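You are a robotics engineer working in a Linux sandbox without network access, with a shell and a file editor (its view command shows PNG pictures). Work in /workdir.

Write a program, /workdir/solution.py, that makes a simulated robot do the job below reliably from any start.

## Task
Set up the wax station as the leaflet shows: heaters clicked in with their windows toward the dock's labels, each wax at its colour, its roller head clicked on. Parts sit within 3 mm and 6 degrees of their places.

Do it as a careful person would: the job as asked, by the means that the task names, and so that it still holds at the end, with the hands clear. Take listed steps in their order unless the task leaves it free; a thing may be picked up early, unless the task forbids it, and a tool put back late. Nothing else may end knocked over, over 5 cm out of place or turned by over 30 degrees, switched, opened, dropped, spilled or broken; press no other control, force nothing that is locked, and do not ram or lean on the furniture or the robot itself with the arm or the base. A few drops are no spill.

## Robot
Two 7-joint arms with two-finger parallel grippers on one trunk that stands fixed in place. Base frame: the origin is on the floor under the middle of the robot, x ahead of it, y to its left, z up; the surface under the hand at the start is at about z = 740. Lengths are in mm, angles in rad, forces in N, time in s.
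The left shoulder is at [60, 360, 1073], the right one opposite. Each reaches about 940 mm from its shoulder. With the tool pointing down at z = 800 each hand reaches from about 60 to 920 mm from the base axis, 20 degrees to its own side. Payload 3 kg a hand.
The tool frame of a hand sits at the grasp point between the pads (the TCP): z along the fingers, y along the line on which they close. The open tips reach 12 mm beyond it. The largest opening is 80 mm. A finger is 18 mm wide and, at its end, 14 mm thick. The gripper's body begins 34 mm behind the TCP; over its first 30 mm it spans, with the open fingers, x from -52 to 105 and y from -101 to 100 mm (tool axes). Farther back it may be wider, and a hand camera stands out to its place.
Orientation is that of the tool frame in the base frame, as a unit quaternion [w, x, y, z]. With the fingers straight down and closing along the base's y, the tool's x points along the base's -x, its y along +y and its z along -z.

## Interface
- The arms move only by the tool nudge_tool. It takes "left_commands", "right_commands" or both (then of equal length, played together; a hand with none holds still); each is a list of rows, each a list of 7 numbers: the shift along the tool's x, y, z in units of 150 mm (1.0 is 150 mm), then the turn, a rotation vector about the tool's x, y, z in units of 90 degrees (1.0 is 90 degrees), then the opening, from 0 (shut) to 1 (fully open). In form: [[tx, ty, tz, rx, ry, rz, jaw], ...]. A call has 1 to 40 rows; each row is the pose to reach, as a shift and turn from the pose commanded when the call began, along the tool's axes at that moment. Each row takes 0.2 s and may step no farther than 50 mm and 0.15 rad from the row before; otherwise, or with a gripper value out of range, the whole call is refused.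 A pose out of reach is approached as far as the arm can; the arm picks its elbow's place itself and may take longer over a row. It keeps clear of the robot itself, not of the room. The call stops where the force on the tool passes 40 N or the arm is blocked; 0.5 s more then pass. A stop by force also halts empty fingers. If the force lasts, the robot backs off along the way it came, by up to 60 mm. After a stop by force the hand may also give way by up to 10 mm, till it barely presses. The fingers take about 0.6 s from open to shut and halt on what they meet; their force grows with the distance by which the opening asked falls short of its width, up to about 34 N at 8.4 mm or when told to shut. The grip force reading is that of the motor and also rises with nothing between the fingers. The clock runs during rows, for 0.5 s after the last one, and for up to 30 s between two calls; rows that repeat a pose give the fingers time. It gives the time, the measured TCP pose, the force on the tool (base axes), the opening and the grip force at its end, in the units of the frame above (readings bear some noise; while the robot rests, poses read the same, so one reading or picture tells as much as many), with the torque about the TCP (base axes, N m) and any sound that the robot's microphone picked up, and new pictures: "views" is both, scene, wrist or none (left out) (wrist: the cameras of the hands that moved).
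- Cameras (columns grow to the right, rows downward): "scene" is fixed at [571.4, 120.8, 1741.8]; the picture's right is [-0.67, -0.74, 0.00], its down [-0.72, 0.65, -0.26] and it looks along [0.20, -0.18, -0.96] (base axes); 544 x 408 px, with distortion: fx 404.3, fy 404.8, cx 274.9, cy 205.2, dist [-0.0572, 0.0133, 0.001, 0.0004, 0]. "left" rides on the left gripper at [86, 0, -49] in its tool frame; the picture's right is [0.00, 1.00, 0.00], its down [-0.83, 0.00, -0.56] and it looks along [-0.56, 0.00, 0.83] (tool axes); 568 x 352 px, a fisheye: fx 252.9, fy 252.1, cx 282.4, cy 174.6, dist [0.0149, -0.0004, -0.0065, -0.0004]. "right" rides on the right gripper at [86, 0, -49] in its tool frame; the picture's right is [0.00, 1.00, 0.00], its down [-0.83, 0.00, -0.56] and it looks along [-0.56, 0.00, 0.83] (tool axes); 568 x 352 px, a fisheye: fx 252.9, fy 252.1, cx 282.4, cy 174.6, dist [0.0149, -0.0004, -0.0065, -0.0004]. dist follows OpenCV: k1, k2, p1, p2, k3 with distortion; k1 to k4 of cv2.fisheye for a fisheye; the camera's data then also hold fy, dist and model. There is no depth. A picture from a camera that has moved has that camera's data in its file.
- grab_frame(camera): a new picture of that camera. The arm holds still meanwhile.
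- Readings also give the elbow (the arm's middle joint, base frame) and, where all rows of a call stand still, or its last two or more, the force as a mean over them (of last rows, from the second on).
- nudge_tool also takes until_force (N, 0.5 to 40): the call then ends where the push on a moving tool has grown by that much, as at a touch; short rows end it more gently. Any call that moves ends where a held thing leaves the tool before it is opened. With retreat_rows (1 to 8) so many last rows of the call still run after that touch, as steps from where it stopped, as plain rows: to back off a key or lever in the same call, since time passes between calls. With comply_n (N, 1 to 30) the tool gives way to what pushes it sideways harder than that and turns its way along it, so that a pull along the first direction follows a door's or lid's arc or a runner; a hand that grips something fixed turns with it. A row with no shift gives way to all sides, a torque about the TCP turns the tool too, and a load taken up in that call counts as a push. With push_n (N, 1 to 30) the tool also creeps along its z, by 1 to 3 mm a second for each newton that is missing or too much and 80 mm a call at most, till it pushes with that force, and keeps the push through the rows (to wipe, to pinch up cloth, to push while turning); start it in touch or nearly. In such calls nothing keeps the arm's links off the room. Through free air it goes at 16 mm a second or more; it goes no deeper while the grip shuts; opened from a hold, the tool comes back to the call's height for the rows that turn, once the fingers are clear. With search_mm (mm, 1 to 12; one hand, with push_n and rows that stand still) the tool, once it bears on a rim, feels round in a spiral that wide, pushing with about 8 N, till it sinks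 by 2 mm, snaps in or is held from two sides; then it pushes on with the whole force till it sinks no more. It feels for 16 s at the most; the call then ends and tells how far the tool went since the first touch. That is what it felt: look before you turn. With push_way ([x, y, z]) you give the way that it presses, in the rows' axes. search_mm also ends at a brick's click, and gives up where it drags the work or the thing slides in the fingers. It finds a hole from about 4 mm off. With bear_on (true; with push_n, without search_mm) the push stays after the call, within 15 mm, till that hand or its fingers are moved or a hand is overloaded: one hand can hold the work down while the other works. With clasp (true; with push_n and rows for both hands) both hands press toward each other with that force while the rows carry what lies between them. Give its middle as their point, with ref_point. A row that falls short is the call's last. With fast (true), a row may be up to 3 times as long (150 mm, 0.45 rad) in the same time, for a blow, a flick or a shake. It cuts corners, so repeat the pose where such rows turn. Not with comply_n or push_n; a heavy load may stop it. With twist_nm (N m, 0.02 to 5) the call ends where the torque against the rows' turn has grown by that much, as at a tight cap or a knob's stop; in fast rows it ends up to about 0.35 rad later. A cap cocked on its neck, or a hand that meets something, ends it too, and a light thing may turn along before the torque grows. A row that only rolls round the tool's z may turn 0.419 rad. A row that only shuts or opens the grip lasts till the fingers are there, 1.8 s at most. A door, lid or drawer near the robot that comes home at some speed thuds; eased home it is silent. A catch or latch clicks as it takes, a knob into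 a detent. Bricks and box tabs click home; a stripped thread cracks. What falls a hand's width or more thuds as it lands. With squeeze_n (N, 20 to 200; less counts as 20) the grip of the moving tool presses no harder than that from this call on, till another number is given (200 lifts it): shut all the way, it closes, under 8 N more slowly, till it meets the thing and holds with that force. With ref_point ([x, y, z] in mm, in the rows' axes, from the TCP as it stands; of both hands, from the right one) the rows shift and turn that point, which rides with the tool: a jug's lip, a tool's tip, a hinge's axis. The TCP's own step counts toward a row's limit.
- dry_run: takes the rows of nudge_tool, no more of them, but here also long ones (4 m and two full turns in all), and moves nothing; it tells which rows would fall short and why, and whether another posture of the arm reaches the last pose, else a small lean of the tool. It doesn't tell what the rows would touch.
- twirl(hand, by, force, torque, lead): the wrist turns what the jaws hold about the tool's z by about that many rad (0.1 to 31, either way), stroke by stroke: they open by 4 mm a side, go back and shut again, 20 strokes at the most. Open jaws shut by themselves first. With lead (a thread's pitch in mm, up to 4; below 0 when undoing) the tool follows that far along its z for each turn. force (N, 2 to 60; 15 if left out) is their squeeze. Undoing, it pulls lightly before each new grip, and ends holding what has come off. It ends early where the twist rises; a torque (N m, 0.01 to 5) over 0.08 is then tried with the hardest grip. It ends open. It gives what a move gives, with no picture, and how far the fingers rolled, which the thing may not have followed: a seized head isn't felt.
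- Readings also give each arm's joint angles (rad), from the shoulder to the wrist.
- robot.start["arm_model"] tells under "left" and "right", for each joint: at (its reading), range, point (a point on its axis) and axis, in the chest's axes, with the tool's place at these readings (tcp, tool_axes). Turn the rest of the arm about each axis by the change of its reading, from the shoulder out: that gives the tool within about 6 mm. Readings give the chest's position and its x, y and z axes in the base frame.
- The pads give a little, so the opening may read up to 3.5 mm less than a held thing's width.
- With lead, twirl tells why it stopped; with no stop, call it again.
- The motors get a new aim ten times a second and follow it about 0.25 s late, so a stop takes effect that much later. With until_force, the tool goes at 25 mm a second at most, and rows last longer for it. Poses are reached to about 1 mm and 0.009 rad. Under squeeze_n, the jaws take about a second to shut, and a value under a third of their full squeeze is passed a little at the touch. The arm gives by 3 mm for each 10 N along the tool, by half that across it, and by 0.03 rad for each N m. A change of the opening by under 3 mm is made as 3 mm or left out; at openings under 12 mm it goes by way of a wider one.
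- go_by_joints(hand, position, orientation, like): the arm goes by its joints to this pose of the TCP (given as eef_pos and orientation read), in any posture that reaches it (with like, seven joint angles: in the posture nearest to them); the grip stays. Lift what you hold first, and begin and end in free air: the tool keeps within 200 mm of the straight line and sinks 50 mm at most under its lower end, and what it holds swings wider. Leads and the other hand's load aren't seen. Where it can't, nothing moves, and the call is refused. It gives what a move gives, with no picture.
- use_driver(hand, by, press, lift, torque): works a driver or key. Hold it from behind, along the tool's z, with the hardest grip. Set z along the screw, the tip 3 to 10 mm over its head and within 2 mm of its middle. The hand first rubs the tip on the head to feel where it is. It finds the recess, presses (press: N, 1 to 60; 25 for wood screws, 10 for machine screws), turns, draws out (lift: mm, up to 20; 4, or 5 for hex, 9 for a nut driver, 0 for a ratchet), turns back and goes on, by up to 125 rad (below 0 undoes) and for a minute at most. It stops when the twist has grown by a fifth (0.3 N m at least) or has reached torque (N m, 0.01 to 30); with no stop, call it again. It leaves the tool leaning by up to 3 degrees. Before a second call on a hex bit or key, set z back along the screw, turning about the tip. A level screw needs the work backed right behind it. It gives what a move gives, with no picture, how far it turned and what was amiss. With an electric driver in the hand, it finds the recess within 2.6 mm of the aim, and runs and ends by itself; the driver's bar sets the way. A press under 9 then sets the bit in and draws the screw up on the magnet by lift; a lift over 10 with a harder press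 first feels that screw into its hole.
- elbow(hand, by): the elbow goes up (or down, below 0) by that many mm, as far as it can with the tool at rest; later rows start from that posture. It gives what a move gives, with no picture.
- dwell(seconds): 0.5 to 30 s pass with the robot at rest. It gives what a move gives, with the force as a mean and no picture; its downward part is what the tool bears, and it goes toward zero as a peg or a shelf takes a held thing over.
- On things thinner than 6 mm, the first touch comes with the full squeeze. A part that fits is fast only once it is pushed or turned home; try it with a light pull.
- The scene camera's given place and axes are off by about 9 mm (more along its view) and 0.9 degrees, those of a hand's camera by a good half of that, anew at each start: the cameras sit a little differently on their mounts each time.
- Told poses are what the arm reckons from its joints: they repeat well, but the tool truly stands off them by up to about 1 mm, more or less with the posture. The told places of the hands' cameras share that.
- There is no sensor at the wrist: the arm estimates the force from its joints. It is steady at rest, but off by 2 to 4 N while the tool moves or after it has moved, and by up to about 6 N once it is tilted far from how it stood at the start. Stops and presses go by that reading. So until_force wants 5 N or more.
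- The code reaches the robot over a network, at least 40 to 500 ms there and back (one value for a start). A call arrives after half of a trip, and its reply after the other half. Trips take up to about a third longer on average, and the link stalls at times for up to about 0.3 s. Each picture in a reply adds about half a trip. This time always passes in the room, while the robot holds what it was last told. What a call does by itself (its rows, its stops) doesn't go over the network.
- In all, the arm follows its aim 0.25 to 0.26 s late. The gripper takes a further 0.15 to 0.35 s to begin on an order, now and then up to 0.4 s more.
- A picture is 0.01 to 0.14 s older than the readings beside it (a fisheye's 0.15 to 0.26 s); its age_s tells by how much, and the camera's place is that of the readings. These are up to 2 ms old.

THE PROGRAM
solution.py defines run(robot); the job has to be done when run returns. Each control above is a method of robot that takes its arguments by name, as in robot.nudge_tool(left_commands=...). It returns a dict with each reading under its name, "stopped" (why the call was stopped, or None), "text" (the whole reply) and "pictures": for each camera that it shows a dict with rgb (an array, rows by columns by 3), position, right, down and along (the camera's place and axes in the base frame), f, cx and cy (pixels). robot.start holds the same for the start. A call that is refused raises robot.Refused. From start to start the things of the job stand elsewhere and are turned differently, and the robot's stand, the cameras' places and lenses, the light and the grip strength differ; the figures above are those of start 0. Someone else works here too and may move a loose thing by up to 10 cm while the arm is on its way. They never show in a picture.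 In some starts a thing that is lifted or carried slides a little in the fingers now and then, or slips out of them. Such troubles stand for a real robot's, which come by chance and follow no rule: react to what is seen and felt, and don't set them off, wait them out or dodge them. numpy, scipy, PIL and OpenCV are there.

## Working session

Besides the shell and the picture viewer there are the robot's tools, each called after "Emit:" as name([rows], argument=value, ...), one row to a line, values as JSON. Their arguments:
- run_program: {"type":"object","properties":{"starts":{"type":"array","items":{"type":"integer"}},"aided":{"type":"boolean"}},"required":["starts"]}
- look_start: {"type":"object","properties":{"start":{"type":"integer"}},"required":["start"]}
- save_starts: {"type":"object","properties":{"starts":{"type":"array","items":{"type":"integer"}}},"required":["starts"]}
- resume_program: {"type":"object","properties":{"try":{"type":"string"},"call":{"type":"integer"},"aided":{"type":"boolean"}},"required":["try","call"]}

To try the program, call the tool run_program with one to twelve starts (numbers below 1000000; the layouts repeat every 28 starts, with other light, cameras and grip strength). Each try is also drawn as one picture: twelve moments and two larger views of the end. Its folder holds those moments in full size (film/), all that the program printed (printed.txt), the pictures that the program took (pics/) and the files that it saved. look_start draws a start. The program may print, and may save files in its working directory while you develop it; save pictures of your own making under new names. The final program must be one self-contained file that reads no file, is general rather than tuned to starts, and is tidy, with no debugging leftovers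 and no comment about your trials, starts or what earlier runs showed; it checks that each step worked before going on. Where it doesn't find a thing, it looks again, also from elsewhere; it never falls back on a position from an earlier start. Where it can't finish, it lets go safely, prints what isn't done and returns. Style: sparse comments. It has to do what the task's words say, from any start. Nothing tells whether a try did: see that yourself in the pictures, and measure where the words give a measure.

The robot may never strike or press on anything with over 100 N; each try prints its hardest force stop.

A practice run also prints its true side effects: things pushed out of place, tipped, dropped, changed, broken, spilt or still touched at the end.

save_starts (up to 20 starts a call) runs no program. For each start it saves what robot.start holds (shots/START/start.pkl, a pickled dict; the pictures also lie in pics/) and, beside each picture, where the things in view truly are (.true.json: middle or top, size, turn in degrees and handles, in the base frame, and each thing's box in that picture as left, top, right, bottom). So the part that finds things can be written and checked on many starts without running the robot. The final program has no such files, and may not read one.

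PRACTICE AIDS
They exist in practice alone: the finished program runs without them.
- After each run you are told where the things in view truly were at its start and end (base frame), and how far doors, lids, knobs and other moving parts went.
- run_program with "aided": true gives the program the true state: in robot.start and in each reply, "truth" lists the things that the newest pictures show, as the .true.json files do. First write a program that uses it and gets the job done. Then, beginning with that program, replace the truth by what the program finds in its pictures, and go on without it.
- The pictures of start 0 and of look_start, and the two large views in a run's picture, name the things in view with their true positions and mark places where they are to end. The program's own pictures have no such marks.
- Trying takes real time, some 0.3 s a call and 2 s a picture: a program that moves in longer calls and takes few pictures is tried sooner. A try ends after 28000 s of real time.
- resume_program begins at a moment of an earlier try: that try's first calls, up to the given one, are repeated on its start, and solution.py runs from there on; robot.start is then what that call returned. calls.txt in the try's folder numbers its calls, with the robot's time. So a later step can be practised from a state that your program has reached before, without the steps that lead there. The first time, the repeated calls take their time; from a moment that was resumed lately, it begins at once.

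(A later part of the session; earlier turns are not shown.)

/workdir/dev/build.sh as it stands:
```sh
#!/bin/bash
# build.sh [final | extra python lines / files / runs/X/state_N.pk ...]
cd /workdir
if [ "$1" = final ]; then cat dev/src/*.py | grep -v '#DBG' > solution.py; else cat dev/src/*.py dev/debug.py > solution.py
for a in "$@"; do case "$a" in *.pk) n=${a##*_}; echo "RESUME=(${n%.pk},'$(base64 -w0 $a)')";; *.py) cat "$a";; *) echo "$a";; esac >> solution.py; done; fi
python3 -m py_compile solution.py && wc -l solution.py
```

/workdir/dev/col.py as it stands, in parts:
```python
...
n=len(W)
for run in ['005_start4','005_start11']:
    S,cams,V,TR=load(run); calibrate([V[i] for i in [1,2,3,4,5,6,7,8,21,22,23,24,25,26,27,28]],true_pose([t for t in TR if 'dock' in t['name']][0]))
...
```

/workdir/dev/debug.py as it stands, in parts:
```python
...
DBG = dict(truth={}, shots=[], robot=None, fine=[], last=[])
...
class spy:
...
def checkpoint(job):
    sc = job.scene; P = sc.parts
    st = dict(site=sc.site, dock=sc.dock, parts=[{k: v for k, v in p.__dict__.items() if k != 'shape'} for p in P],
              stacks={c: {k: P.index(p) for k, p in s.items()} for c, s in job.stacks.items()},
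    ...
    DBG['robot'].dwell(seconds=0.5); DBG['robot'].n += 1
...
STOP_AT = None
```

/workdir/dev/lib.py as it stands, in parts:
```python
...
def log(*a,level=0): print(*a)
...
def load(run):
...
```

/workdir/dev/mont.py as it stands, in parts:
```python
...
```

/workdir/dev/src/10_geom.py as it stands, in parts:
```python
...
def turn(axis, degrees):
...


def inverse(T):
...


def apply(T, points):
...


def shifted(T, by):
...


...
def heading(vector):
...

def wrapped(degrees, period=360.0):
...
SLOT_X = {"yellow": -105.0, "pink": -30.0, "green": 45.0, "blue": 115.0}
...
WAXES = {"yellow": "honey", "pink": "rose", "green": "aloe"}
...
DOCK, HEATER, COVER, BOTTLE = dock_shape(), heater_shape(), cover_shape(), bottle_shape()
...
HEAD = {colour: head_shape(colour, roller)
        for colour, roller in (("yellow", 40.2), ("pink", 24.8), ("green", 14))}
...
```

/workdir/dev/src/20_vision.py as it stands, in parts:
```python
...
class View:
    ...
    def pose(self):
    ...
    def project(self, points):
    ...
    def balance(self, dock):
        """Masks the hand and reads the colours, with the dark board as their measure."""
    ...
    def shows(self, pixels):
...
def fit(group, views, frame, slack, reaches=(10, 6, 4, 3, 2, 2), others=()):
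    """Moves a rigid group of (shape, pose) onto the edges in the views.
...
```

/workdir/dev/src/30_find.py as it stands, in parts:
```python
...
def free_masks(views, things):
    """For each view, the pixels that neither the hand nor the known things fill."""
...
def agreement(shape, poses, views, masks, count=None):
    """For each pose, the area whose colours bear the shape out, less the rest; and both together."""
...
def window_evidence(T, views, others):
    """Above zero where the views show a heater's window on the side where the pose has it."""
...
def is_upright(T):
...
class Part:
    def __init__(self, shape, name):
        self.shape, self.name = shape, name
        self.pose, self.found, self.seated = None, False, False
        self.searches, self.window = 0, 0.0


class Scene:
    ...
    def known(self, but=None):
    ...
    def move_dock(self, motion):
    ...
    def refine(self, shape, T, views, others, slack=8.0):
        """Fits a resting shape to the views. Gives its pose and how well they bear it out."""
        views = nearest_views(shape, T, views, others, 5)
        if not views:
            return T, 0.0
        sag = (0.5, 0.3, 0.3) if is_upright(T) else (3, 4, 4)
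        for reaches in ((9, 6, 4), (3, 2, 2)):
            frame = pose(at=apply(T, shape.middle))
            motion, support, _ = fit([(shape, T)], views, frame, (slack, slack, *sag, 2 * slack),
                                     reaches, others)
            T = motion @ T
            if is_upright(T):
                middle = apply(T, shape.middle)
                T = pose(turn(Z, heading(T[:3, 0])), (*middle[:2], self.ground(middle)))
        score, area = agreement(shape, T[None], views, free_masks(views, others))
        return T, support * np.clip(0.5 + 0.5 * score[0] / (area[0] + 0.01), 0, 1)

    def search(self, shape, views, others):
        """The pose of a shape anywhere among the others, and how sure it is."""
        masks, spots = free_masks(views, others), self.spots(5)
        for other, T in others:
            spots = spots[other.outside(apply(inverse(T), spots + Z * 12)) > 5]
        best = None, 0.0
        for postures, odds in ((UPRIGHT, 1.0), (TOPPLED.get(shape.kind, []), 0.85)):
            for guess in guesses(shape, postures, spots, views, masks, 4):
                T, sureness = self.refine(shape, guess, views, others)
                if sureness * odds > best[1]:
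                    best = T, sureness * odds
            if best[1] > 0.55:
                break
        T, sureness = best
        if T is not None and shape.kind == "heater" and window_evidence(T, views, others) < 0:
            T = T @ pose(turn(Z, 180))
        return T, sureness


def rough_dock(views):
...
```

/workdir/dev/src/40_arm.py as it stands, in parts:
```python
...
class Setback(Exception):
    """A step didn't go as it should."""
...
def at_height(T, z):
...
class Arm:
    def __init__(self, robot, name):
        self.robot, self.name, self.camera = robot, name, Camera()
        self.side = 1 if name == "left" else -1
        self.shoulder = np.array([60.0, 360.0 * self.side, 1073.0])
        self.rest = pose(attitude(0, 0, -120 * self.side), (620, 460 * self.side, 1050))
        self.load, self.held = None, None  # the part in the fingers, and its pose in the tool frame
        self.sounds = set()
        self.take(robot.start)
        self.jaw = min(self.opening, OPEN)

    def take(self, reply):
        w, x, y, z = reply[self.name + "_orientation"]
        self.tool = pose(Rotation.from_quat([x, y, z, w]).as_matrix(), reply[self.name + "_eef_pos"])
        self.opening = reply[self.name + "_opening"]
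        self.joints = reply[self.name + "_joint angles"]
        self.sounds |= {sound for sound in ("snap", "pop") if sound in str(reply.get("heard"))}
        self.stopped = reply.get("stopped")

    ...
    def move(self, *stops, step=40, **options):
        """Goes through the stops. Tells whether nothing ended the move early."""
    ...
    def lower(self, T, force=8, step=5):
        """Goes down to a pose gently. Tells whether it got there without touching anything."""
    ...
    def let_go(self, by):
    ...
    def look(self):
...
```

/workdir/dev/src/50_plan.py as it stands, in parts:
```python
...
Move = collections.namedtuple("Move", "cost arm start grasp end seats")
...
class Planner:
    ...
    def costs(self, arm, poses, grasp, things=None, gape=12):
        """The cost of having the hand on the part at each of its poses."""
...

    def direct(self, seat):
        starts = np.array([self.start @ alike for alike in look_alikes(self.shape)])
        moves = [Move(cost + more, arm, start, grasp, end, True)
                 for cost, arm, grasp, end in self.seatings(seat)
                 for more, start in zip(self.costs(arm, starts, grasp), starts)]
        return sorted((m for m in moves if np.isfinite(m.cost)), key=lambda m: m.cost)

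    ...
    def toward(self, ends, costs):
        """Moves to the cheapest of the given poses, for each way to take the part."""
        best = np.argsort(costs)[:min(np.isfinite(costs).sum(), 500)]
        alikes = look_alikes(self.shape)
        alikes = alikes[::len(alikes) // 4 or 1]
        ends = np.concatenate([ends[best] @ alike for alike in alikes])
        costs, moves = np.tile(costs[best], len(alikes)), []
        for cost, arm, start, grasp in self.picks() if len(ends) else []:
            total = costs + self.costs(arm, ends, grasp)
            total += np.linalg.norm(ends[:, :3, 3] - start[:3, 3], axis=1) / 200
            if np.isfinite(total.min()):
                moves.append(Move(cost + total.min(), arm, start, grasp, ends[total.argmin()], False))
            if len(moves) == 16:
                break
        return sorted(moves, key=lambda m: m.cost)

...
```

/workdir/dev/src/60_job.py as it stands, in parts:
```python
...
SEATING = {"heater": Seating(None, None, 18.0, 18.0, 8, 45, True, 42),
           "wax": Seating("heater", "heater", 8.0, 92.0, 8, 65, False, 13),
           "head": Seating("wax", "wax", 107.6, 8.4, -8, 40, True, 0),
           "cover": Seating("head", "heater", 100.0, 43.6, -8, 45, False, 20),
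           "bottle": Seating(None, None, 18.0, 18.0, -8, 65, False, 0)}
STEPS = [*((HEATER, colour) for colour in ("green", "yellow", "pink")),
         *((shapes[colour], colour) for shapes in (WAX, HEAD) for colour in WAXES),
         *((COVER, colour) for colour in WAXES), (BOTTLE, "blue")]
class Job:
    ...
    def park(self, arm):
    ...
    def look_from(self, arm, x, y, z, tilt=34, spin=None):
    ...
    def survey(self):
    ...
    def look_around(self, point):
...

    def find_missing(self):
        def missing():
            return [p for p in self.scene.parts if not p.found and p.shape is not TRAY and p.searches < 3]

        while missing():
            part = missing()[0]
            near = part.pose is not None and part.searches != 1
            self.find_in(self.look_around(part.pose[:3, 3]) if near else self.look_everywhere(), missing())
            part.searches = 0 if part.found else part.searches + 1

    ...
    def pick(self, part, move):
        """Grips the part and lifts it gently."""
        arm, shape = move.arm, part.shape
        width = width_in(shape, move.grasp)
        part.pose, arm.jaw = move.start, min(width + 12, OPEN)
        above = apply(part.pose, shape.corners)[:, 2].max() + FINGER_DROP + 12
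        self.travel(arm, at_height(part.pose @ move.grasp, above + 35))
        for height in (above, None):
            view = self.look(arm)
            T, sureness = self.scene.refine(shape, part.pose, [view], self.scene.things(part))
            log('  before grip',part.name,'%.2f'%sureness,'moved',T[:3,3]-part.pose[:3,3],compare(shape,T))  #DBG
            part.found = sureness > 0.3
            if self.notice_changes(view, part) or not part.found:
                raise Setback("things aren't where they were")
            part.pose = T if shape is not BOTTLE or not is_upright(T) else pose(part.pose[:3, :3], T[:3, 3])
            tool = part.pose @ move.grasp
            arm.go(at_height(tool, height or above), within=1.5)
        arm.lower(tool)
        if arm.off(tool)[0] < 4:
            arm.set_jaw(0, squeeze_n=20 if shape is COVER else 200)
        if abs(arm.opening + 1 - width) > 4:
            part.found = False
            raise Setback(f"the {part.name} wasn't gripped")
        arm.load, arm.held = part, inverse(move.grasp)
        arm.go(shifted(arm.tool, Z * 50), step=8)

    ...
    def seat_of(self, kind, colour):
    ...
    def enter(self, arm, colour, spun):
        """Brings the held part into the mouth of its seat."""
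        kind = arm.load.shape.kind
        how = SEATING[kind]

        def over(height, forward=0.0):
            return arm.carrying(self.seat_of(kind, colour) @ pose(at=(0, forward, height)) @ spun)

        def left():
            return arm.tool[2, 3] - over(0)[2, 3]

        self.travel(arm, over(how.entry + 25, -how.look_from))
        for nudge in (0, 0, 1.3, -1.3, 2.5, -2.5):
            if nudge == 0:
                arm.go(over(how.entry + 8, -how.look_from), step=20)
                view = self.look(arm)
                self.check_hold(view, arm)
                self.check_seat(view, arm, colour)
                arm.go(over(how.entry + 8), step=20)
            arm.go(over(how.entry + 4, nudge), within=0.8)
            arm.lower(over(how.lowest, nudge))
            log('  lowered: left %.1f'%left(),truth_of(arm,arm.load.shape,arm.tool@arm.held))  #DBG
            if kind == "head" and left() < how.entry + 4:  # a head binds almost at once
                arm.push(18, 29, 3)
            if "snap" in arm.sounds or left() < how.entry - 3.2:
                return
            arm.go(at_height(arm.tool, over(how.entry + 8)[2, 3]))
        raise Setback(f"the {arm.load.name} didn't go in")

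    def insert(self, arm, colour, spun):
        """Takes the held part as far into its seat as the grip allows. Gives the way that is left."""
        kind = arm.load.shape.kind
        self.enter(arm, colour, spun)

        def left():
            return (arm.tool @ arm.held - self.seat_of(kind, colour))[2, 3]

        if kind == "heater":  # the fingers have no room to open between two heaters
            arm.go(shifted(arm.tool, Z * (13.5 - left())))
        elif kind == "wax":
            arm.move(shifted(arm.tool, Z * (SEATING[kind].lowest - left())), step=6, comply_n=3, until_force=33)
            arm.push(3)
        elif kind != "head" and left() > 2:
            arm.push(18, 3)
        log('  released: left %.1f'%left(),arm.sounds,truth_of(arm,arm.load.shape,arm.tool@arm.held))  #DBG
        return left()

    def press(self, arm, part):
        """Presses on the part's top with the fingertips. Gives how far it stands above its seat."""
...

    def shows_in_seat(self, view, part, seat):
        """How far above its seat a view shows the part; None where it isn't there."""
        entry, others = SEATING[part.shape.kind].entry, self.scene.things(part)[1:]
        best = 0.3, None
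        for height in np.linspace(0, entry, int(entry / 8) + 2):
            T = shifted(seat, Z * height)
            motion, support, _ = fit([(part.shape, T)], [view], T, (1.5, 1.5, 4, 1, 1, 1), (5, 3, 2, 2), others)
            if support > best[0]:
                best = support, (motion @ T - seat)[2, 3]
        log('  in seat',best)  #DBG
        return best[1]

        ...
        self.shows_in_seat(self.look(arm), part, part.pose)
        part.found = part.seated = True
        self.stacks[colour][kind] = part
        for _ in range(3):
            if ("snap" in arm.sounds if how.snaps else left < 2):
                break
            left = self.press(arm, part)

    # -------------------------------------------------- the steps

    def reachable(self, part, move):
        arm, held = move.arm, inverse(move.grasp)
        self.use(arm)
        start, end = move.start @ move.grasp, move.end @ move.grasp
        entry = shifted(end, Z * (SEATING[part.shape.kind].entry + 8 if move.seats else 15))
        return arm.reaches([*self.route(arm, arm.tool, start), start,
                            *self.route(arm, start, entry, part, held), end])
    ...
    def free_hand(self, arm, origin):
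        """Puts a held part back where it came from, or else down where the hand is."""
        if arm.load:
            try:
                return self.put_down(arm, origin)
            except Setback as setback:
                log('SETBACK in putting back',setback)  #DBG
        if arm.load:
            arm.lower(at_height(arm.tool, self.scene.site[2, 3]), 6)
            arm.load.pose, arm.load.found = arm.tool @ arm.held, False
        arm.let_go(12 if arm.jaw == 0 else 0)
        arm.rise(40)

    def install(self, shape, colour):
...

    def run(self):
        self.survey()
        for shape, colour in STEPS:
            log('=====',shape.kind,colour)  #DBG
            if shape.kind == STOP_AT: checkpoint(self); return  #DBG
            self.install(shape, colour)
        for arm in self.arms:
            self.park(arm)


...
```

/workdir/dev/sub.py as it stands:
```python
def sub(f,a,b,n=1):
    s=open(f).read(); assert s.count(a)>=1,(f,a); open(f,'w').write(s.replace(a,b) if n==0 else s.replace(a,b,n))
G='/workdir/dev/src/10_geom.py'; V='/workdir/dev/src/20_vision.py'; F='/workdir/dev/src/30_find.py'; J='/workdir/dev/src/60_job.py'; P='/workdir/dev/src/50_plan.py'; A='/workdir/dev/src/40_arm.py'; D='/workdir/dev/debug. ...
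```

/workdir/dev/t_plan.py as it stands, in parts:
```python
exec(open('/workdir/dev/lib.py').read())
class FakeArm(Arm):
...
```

```bash
cd /workdir; dev/lg 019 200 | grep -v '^    [lr] ' | grep -v 'before grip\|CHECKP' | cut -c1-170; dev/lg 019 240 | grep -A14 -m1 'lowered' | cut -c1-200
```

```text
===== heater green
===== heater yellow
===== heater pink
===== wax yellow
===== wax pink
===== wax green
===== head yellow
plan yellow roller head left c2.0 az   5 t 40^ L482 -> az  -0 t 40^ L614 h18 SEAT
  unwound left [-0.2  0.1  0.   2.  -0.   1.  -2.3] 
  in hand yellow roller head 0.67 1 change [ 1.4  0.3 -0.5] [-0.  -0.9 -0.1] at [808.3 177.1 912.6] yaw -90 tilt 1 | true-me [-0.3 -0.1 -1.6] yaw -90 tilt 0
  seat seen 0.81 [-0.4 -1.3  0. ] [ 0.  -0.  -0.4]
  lowered: left 6.4 at [846.8 177.4 902.2] yaw -91 tilt 0 | true-me [-0.8 -0.4 -1.2] yaw -91 tilt 1
  released: left 1.5 {'snap'} at [846.6 177.4 897.3] yaw -91 tilt 0 | true-me [-0.6 -0.4 -1.3] yaw -91 tilt 1
  in seat (np.float64(0.7868116018055639), np.float64(0.10093070593927678))
===== head pink
plan pink roller head left c0.5 az  -8 t 40^ L517 -> az  -1 t 40^ L634 h18 SEAT
  in hand pink roller head 0.72 1 change [0.4 0.5 0.3] [ 0.2 -0.5 -0. ] at [805.7 101.7 913. ] yaw -91 tilt 0 | true-me [ 0.3  0.3 -1. ] yaw -91 tilt 0
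  seat seen 0.81 [-0.3  1.1  0. ] [0.  0.  0.2]
  lowered: left 6.8 at [846.6 102.5 902.7] yaw -91 tilt 0 | true-me [-0.6 -0.5 -0.7] yaw -91 tilt 0
  released: left 0.9 {'snap'} at [846.4 102.5 896.8] yaw -90 tilt 0 | true-me [-0.4 -0.5 -0.8] yaw -91 tilt 1
  in seat (np.float64(0.9261365424396906), np.float64(1.1898694965392451))
===== head green
plan green roller head left c0.0 az  -0 t 40^ L452 -> az  -1 t 40^ L663 h18 SEAT
  in hand green roller head 0.83 1 change [1.3 0.5 0.8] [ 0.2 -0.4  0. ] at [807.8  27.3 912.3] yaw -90 tilt 1 | true-me [ 0.2 -0.3 -0.3] yaw -90 tilt 1
  seat seen 0.82 [-0.3  0.3  0. ] [-0.  -0.  -0.1]
  lowered: left 6.8 at [846.3  27.5 902.6] yaw -90 tilt 0 | true-me [-0.3 -0.5 -0.6] yaw -90 tilt 0
  released: left 0.6 {'snap'} at [845.9  28.  896.4] yaw -91 tilt 1 | true-me [ 0.1  0.  -0.4] yaw -91 tilt 1
  in seat (np.float64(0.9465768125883887), np.float64(1.29945688126827))
===== cover yellow
plan cover left c0.9 az  88 t 40^ L665 -> az  -1 t 40^ L613 h47 SEAT
  in hand cover 0.80 1 change [-0.1  0.4  0.3] [ 0.1  0.  -0.3] at [802.4 178.2 941.5] yaw -90 tilt 0 | true-me [ 0.6 -0.2 -0.5] yaw 90 tilt 0
  seat seen 0.80 [ 0.5 -1.2  0. ] [-0.   0.  -0.3]
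  lowered: left 0.5 at [846.9 177.4 890.8] yaw -91 tilt 0 | true-me [ 0.1 -0.4 -0.8] yaw 89 tilt 0
  released: left 0.5 set() at [846.9 177.4 890.8] yaw -91 tilt 0 | true-me [ 0.1 -0.4 -0.8] yaw 89 tilt 0
  in seat (np.float64(0.8078204248263859), np.float64(0.8127611003707216))
===== cover pink
plan cover left c0.0 az   4 t 40^ L518 -> az  -1 t 40^ L633 h47 SEAT
  in hand cover 0.91 1 change [-0.3  0.4  0.1] [ 0.3  0.8 -0.4] at [800.2 102.5 941.7] yaw -90 tilt 1 | true-me [-0.2 -0.5 -0.7] yaw -90 tilt 1
  seat seen 0.70 [0.1 1.2 0. ] [-0.  -0.   0.2]
  lowered: left 0.1 at [847.1 101.2 890.5] yaw -90 tilt 1 | true-me [-0.1 -0.2 -0.5] yaw -90 tilt 0
  released: left 0.1 set() at [847.1 101.2 890.5] yaw -90 tilt 1 | true-me [-0.1 -0.2 -0.5] yaw -90 tilt 0
  in seat (np.float64(0.8442324909416783), np.float64(0.3923991191145433))
===== cover green
plan cover right c2.1 az -17 t  5^ L683 -> az  -0 t  5^ L673 h38 to [709.7  54.1 748.1]
  in hand cover 0.88 1 change [ 0.2  0.5 -0.3] [-0.   2.4 -0. ] at [711.5  53.2 788.7] yaw 90 tilt 3 | true-me [ 0.5  0.8 -1.7] yaw -90 tilt 0
plan cover left c0.0 az  -0 t 40^ L552 -> az  -1 t 40^ L662 h47 SEAT
  in hand cover 0.94 1 change [ 0.2  0.4 -0.4] [ 0.   0.7 -0.4] at [800.5  26.4 942. ] yaw -90 tilt 1 | true-me [ 0.5 -0.4 -1. ] yaw -90 tilt 0
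  seat seen 0.77 [-0.6  0.4  0. ] [-0. -0. -0.]
  lowered: left 0.4 at [846.5  26.7 890.7] yaw -90 tilt 0 | true-me [ 0.5  0.3 -0.7] yaw -91 tilt 0
  released: left 0.4 set() at [846.5  26.7 890.7] yaw -90 tilt 0 | true-me [ 0.5  0.3 -0.7] yaw -90 tilt 0
  in seat (np.float64(0.7282381628633872), np.float64(0.1247020621754018))
===== bottle blue
plan oil bottle right c6.2 az -48 t 45^ L545 -> az  14 t 45^ L649 h110 SEAT
  in hand oil bottle 0.68 1 change [ 0.5  0.2 -0.1] [ 0.1 -0.4  0.1] at [780.9 -43.2 847.9] yaw -76 tilt 1 | true-me [ 0.1  0.2 -0.9] yaw -27 tilt 1
  seat seen 0.76 [0.7 0.9 0. ] [-0.   0.   0.6]
  lowered: left 0.6 at [846.3 -43.4 822.7] yaw -75 tilt 0 | true-me [ 0.7 -0.6 -0.7] yaw -27 tilt 0
  released: left 0.6 set() at [846.3 -43.4 822.7] yaw -75 tilt 0 | true-me [ 0.7 -0.6 -0.7] yaw -27 tilt 0
  in seat (np.float64(0.6934058676467256), np.float64(-3.4961446249691335))
  lowered: left 6.4 at [846.8 177.4 902.2] yaw -91 tilt 0 | true-me [-0.8 -0.4 -1.2] yaw -91 tilt 1
    l 8 {'push_n': 18, , 'comply_n': 3} jaw 0 -> [845.8 177.6 899.7] off [-0.2 -0.1 -4.8] 0.5 F [-2.6  2.6 15.8] op 45.8 q [ 0.1  0.8  0.1  1.5 -1.   0.2 -2.1] 587.4  snap
    l 8 {'push_n': 29, , 'comply_n': 3} jaw 0 -> [845.7 177.6 899.6] off [-0.1  0.  -0.1] 0.2 F [-1.4  2.2 28.6] op 45.8 q [ 0.1  0.8  0.1  1.5 -1.   0.2 -2.1] 589.8  
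    l 8 {'push_n': 3, , 'comply_n': 3} jaw 0 -> [845.8 177.7 899.6] off [0.1 0.1 0. ] 0.4 F [ 0.8 -1.1  2.4] op 45.8 q [ 0.1  0.8  0.1  1.5 -1.   0.2 -2.1] 592.2  
  released: left 1.5 {'snap'} at [846.6 177.4 897.3] yaw -91 tilt 0 | true-me [-0.6 -0.4 -1.3] yaw -91 tilt 1
    l 3 {} jaw 51 -> [845.8 177.7 899.6] off [0. 0. 0.] 0.1 F [-0.5 -1.  -1.9] op 50.9 q [ 0.1  0.8  0.1  1.5 -1.   0.2 -2.1] 595.0  
    l 2 {} jaw 51 -> [844.7 177.9 930.1] off [-1.1  0.2 -4.5] 0.1 F [-0.8 -0.8 -2.6] op 50.9 q [ 0.1  0.8  0.2  1.5 -0.9  0.2 -2.2] 596.2  
    l 1 {} jaw 51 -> [845.7 177.9 934.6] off [-0.1  0.2  0. ] 0.1 F [-0.1 -0.4 -1.1] op 50.9 q [ 0.   0.8  0.2  1.5 -0.9  0.2 -2.2] 597.3  
  in seat (np.float64(0.7868116018055639), np.float64(0.10093070593927678))
===== head pink
  CHECKPOINT 353
plan pink roller head left c0.5 az  -8 t 40^ L517 -> az  -1 t 40^ L634 h18 SEAT
    l 8 {} jaw 58 -> [642.2  22.  938.9] off [ 0.5 -0.4 -0.8] 0.3 F [ 1.3 -0.4 -2.9] op 58.9 q [ 0.4  0.4  0.   2.  -1.3  0.2 -1.6] 602.1  
  before grip pink roller head 0.80 moved [0.  0.4 0. ] at [641.7  22.7 762. ] yaw -98 tilt 0 | true-me [ 0.3 -0.7  0. ] yaw -98 tilt 0
    l 4 {} jaw 58 -> [642.   22.5 803.7] off [ 0.3 -0.2  0.8] 0.3 F [ 0.6  0.6 -2.2] op 58.9 q [ 0.5  0.7 -0.   1.8 -1.9  0.2 -1. ] 604.4  
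```

View /workdir/runs/019_start1/film.png

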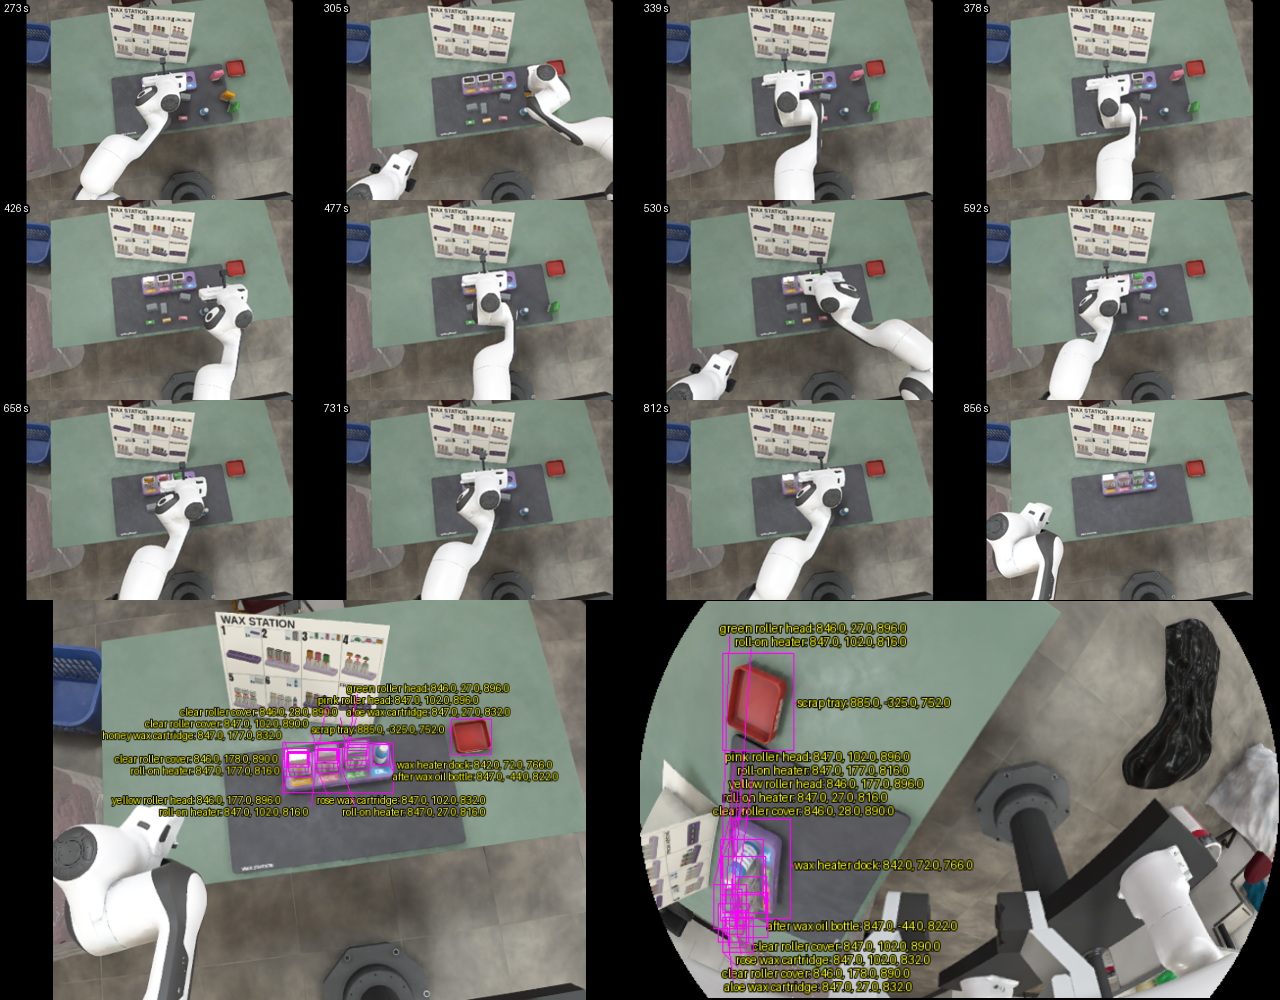

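```bash
cd /workdir; cat > /tmp/b.py <<'E'
exec(open('/workdir/dev/lib.py').read())
ims=[]
for run in ('009_start101','009_start31','005_start4'):
    S,cams,V,T=load(run)
    t=[t for t in T if 'bottle' in t['name']][0]; print(t)
    c=np.array(t['centre']); L=[]
    for i,v in V.items():
        p=v.project(c[None])[0]; d=v.pose[:3,3]-c
        if v.shows(p[None])[0] and 40<p[1]<310: L.append((np.hypot(d[0],d[1])/np.linalg.norm(d)**2,i,p,heading(d)))
    for _,i,p,h in sorted(L,key=lambda x:-x[0])[:5]:
        im=cv2.getRectSubPix(V[i].rgb.astype(np.uint8),(100,100),tuple(map(float,p)))[...,::-1]
        im=cv2.resize(im,None,fx=2.5,fy=2.5,interpolation=cv2.INTER_CUBIC).copy(); cv2.putText(im,'%.0f'%h,(5,20),0,0.7,(0,255,255),2); ims.append(im)
while len(ims)%5: ims.append(ims[0]*0)
cv2.imwrite('/tmp/b.png',np.vstack([np.hstack(ims[i:i+5]) for i in range(0,len(ims),5)]))
E
python3 /tmp/b.py; python3 - <<'E'
import json,glob
for n in range(28):
    T={}
    for f in glob.glob(f'/workdir/shots/{n}/pics/*.true.json'):
        for t in json.load(open(f))['things']: T[t['name']]=t
    print(n,T['wax heater dock']['yaw'],T['after wax oil bottle']['yaw'],end=' | ')
E
```

```text
{'name': 'after wax oil bottle', 'centre': [673.0, -143.0, 804.0], 'size': [34.0, 34.0, 112.0], 'yaw': -89.0, 'tilt': 0, 'foot_top_z': [748.0, 860.0]}
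{'name': 'after wax oil bottle', 'centre': [664.0, -137.0, 804.0], 'size': [34.0, 34.0, 112.0], 'yaw': -92.0, 'tilt': 0, 'foot_top_z': [748.0, 860.0]}
{'name': 'after wax oil bottle', 'centre': [670.0, -140.0, 804.0], 'size': [34.0, 34.0, 112.0], 'yaw': -90.0, 'tilt': 0, 'foot_top_z': [748.0, 860.0]}
0 -90.0 -90.0 | 1 -90.0 -90.0 | 2 -89.0 -89.0 | 3 -92.0 -92.0 | 4 -90.0 -90.0 | 5 -90.0 -90.0 | 6 -90.0 -90.0 | 7 -90.0 -90.0 | 8 -90.0 -90.0 | 9 -90.0 -90.0 | 10 -90.0 -90.0 | 11 -89.0 -89.0 | 12 -90.0 -90.0 | 13 -90.0 -90.0 | 14 -90.0 -90.0 | 15 -90.0 -90.0 | 16 -90.0 -90.0 | 17 -89.0 -89.0 | 18 -89.0 -89.0 | 19 -90.0 -90.0 | 20 -90.0 -90.0 | 21 -90.0 -90.0 | 22 -89.0 -89.0 | 23 -90.0 -90.0 | 24 -91.0 -91.0 | 25 -90.0 -90.0 | 26 -90.0 -90.0 | 27 -90.0 -90.0 | 
```

View /tmp/b.png

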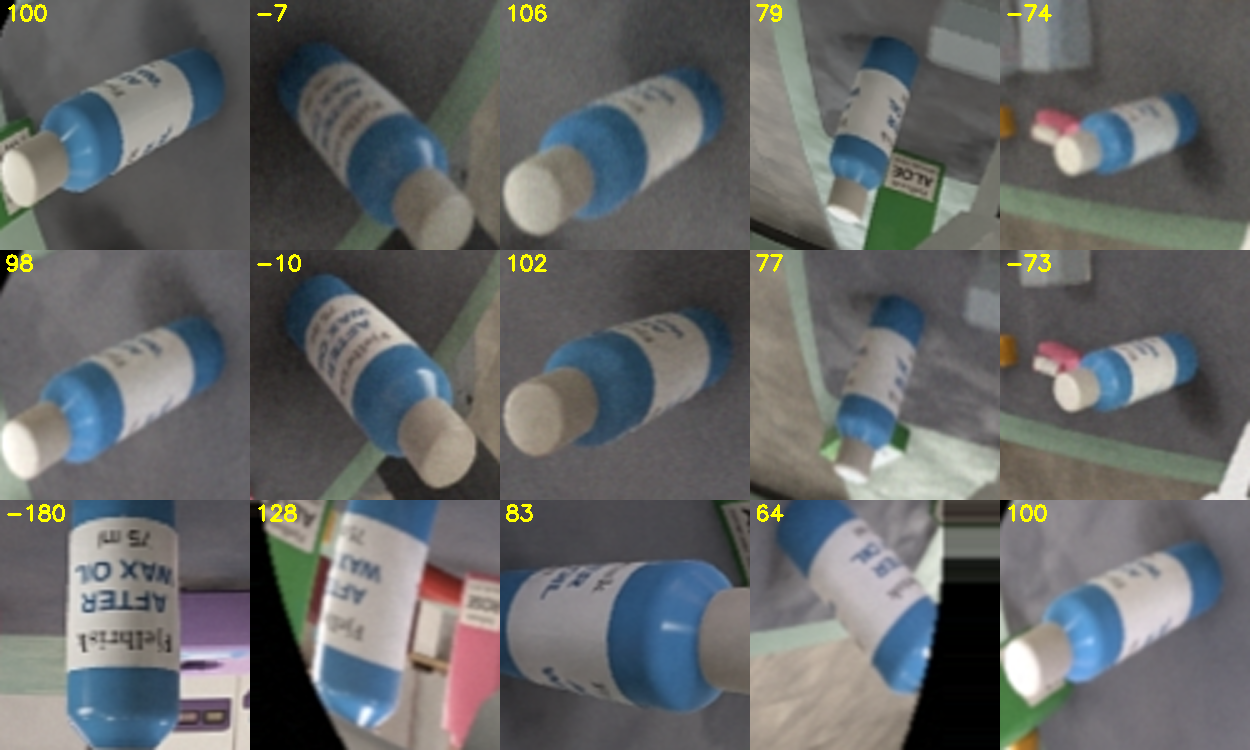

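```bash
cd /workdir; python3 - <<'E'
exec(open('dev/sub.py').read())
sub(A,'''        self.sounds = set()
''','''        self.clicked = False
''')
sub(A,'''        self.sounds |= {sound for sound in ("snap", "pop") if sound in str(reply.get("heard"))}
''','''        heard = str(reply.get("heard"))
        self.clicked = (self.clicked or "snap" in heard) and "pop" not in heard
''')
sub(P,'''        moves = [Move(cost + more, arm, start, grasp, end, True)
''','''        moves = [Move(cost + more + self.turning(start, end), arm, start, grasp, end, True)
''')
sub(P,'''    def direct(self, seat):''','''    def turning(self, start, ends):
        """A cost for turning the bottle, whose label should stay to the front."""
        turned = heading(ends[..., :3, 0].T) - heading(start[:3, 0])
        return np.abs(wrapped(turned, 180)) / 2 * (self.shape is BOTTLE and is_upright(start))

    def direct(self, seat):''')
sub(P,'''            total = costs + self.costs(arm, ends, grasp)
''','''            total = costs + self.costs(arm, ends, grasp) + self.turning(start, ends)
''')
sub(F,'''        if T is not None and shape.kind == "heater" and window_evidence(T, views, others) < 0:
            T = T @ pose(turn(Z, 180))
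''','''        if T is not None and shape is HEATER and window_evidence(T, views, others) < 0:
            T = T @ pose(turn(Z, 180))
        if T is not None and shape is BOTTLE and is_upright(T):
            T = pose(self.dock[:3, :3], T[:3, 3])
''')
sub(F,'''        for reaches in ((9, 6, 4), (3, 2, 2)):
            frame = pose(at=apply(T, shape.middle))
''','''        first = T
        for reaches in ((9, 6, 4), (3, 2, 2)):
            frame = pose(at=apply(T, shape.middle))
''')
sub(F,'''        score, area = agreement(shape, T[None], views, free_masks(views, others))
        return T''','''        if shape is BOTTLE:  # its outline doesn't tell how it is turned about its axis
            roll = heading(T[:3, :2].T @ first[:3, 0])
            T = T @ pose(turn(Z, roll))
        score, area = agreement(shape, T[None], views, free_masks(views, others))
        return T''')
sub(F,'''self.pose, self.found, self.seated = None, False, False''','''self.pose, self.found, self.seated, self.home = None, False, False, False''')
sub(J,'''            part.pose = T if shape is not BOTTLE or not is_upright(T) else pose(part.pose[:3, :3], T[:3, 3])
            tool = part.pose @ move.grasp
''','''            part.pose, tool = T, T @ move.grasp
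''')
sub(J,'''    def find_missing(self):
        def missing():''','''    def find_dock_again(self):
        views = self.look_around(self.scene.dock[:3, 3])
        dock = rough_dock(views)
        if dock is None:
            raise Setback("the dock wasn't found")
        self.scene.move_dock(dock @ inverse(self.scene.dock))
        group = [(DOCK, self.scene.dock)] + [(p.shape, p.pose) for p in self.scene.known() if p.seated]
        self.scene.move_dock(fit(group, views, self.scene.dock, (8, 8, 0.1, 0.02, 0.02, 2))[0])
        log('NOTE dock again',self.scene.dock[:3,3],heading(self.scene.dock[:3,0]))  #DBG
        self.dock_lost = False

    def find_missing(self):
        if self.dock_lost:
            self.find_dock_again()

        def missing():''')
sub(J,'''if "snap" in arm.sounds or left()''','''if kind == "head" and arm.clicked or left()''')
sub(J,'arm.sounds,','arm.clicked,',0)
s=open(J).read()
a=s.index('    def shows_in_seat'); b=s.index('    # -------------------------------------------------- the steps')
s=s[:a]+'''    def shows_in_seat(self, part, views, highest=0.0):
        """Tells whether the views show the part in its seat, or at most so far above it."""
        others = [(p.shape, p.pose) for p in self.scene.known(part)]
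        for height in np.arange(0, highest + 4, 8):
            T = shifted(part.pose, Z * height)
            motion, support, _ = fit([(part.shape, T)], views, T, (1.5, 1.5, 4, 1, 1, 1), (5, 3, 2, 2), others)
            log('  in seat',part.name,height,'%.2f'%support,(motion@T-T)[:3,3])  #DBG
            if support > 0.4 and np.linalg.norm((motion @ T - T)[:2, 3]) < 4:
                return True
        return False

    def seat(self, arm, colour, end):
        part, kind = arm.load, arm.load.shape.kind
        how = SEATING[kind]
        spun = inverse(self.seat_of(kind, colour)) @ end
        arm.clicked = False
        try:
            left = self.insert(arm, colour, spun)
            arm.let_go(5)
        except Slip as slip:
            log('SETBACK',slip,'at',part.pose[:3,3])  #DBG
            if np.linalg.norm(part.pose[:2, 3] - self.seat_of(kind, colour)[:2, 3]) > 10:
                raise
            left = how.entry
        part.pose = self.seat_of(kind, colour) @ spun
        for rise in (50 if kind == "wax" else 35, 30):
            arm.rise(rise)
            part.found = self.shows_in_seat(part, [self.look(arm)], left)
            if part.found:
                break
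        else:
            raise Setback(f"the {part.name} isn't in its seat")
        part.seated, self.stacks[colour][kind] = True, part
        for presses in range(4):
            part.home = arm.clicked if how.snaps else left < 2
            if part.home or presses == 3:
                break
            left = self.press(arm, part)

'''+s[b:]
a=s.index('    def run(self):')
s=s[:a]+'''    def inspect(self):
        """Looks the station over and strikes off what has come away. Tells whether all was there."""
        intact = True
        for colour, stack in self.stacks.items():
            if stack:
                top, arm = list(stack.values())[-1], self.arms[int(SLOT_X[colour] > 0)]
                if not any(self.shows_in_seat(top, [self.look_from(arm, SLOT_X[colour] + dx, -60, 240)])
                           for dx in (0, 30, -30)):
                    del stack[top.shape.kind]
                    intact = top.found = top.seated = False
                    log('NOTE missing at inspection',top.name)  #DBG
        return intact

    def work(self):
        self.survey()
        for _ in range(2):
            for shape, colour in STEPS:
                log('=====',shape.kind,colour)  #DBG
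                if shape.kind == STOP_AT: checkpoint(self); return  #DBG
                self.install(shape, colour)
            if self.inspect():
                break

    def withdraw(self):
        for arm in self.arms:
            try:
                if arm.load:
                    self.lay_down(arm)
                self.park(arm)
            except Setback as setback:
                print(f"Trouble in withdrawing: {setback}.")

    def report(self):
        for shape, colour in STEPS:
            part = self.stacks[colour].get(shape.kind)
            if part is None or not part.home:
                state = "isn't pressed home" if part else "isn't in place"
                print(f"Not done: the {shape.kind} at the {colour} label {state}.")


def run(robot):
    robot = spy(robot)  #DBG
    job = Job(robot)
    try:
        job.work()
    except Setback as setback:
        print(f"Stopped: {setback}.")
    job.withdraw()
    job.report()
'''
open(J,'w').write(s)
sub(J,'''        if arm.load:
            arm.lower(at_height(arm.tool, self.scene.site[2, 3]), 6)
            arm.load.pose, arm.load.found = arm.tool @ arm.held, False
        arm.let_go(12 if arm.jaw == 0 else 0)
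        arm.rise(40)
''','''        self.lay_down(arm)

    def lay_down(self, arm):
        if arm.load:
            arm.lower(at_height(arm.tool, self.scene.site[2, 3]), 6)
            arm.load.pose, arm.load.found = arm.tool @ arm.held, False
        arm.let_go(12 if arm.jaw == 0 else 0)
        arm.rise(40)
''')
E
dev/build.sh
cat > /tmp/n.py <<'E'
exec(open('/workdir/dev/lib.py').read())
import re
S,cams,V,T=load('019_start1')
st=pickle.load(open('/workdir/dev/ck/state_324.pk','rb'))
cams['left'].error,cams['right'].error=st['cams']
L=open('/workdir/runs/019_start1/fine.txt').read().split('\n')
idx=[int(re.search(r'shot (\d+)',L[i-1]).group(1)) for i,l in enumerate(L) if l.startswith('  in seat')]
dock=st['dock']
for i,c in zip(idx[:3],WAXES):
    v=V[i]; v.balance(dock)
    for h in range(0,48,8):
        T=dock@pose(at=(SLOT_X[c],5,118+h))
        m,s,_=fit([(COVER,T)],[v],T,(1.5,1.5,4,1,1,1),(5,3,2,2),[(HEAD[c],dock@pose(at=(SLOT_X[c],5,133.6)))])
        print(c,h,'%.2f'%s,(m@T-T)[:3,3],end=' | ')
    print()
E
python3 /tmp/n.py
```

```text
1678 solution.py
yellow 0 0.27 [ 1.62  0.49 -0.21] | yellow 8 0.29 [ 2.14  0.44 -1.8 ] | yellow 16 0.19 [-0.93 -0.2   0.31] | yellow 24 0.22 [-1.97 -0.36 -1.75] | yellow 32 0.21 [-0.59  0.    1.58] | yellow 40 0.39 [ 0.24  0.   -0.18] | 
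pink 0 0.25 [ 2.06 -0.14 -1.75] | pink 8 0.05 [ 0.5   0.   -0.31] | pink 16 0.29 [-2.35 -0.25 -0.37] | pink 24 0.23 [-1.04  0.11  1.46] | pink 32 0.25 [ 0.11 -0.32  1.79] | pink 40 0.40 [ 1.01 -0.26  0.22] | 
green 0 0.34 [2.61 0.8  1.2 ] | green 8 0.21 [-1.05 -1.03  1.32] | green 16 0.30 [-2.15 -0.13  1.49] | green 24 0.28 [-1.27 -0.48  0.44] | green 32 0.31 [-0.32 -0.28 -0.57] | green 40 0.41 [ 0.57  0.21 -1.31] | 
```

```bash
cd /workdir; sed -i 's/if support > 0.4 and np.linalg.norm((motion/if support > 0.42 and np.linalg.norm((motion/' dev/src/60_job.py; dev/build.sh
```

```text
1678 solution.py
```

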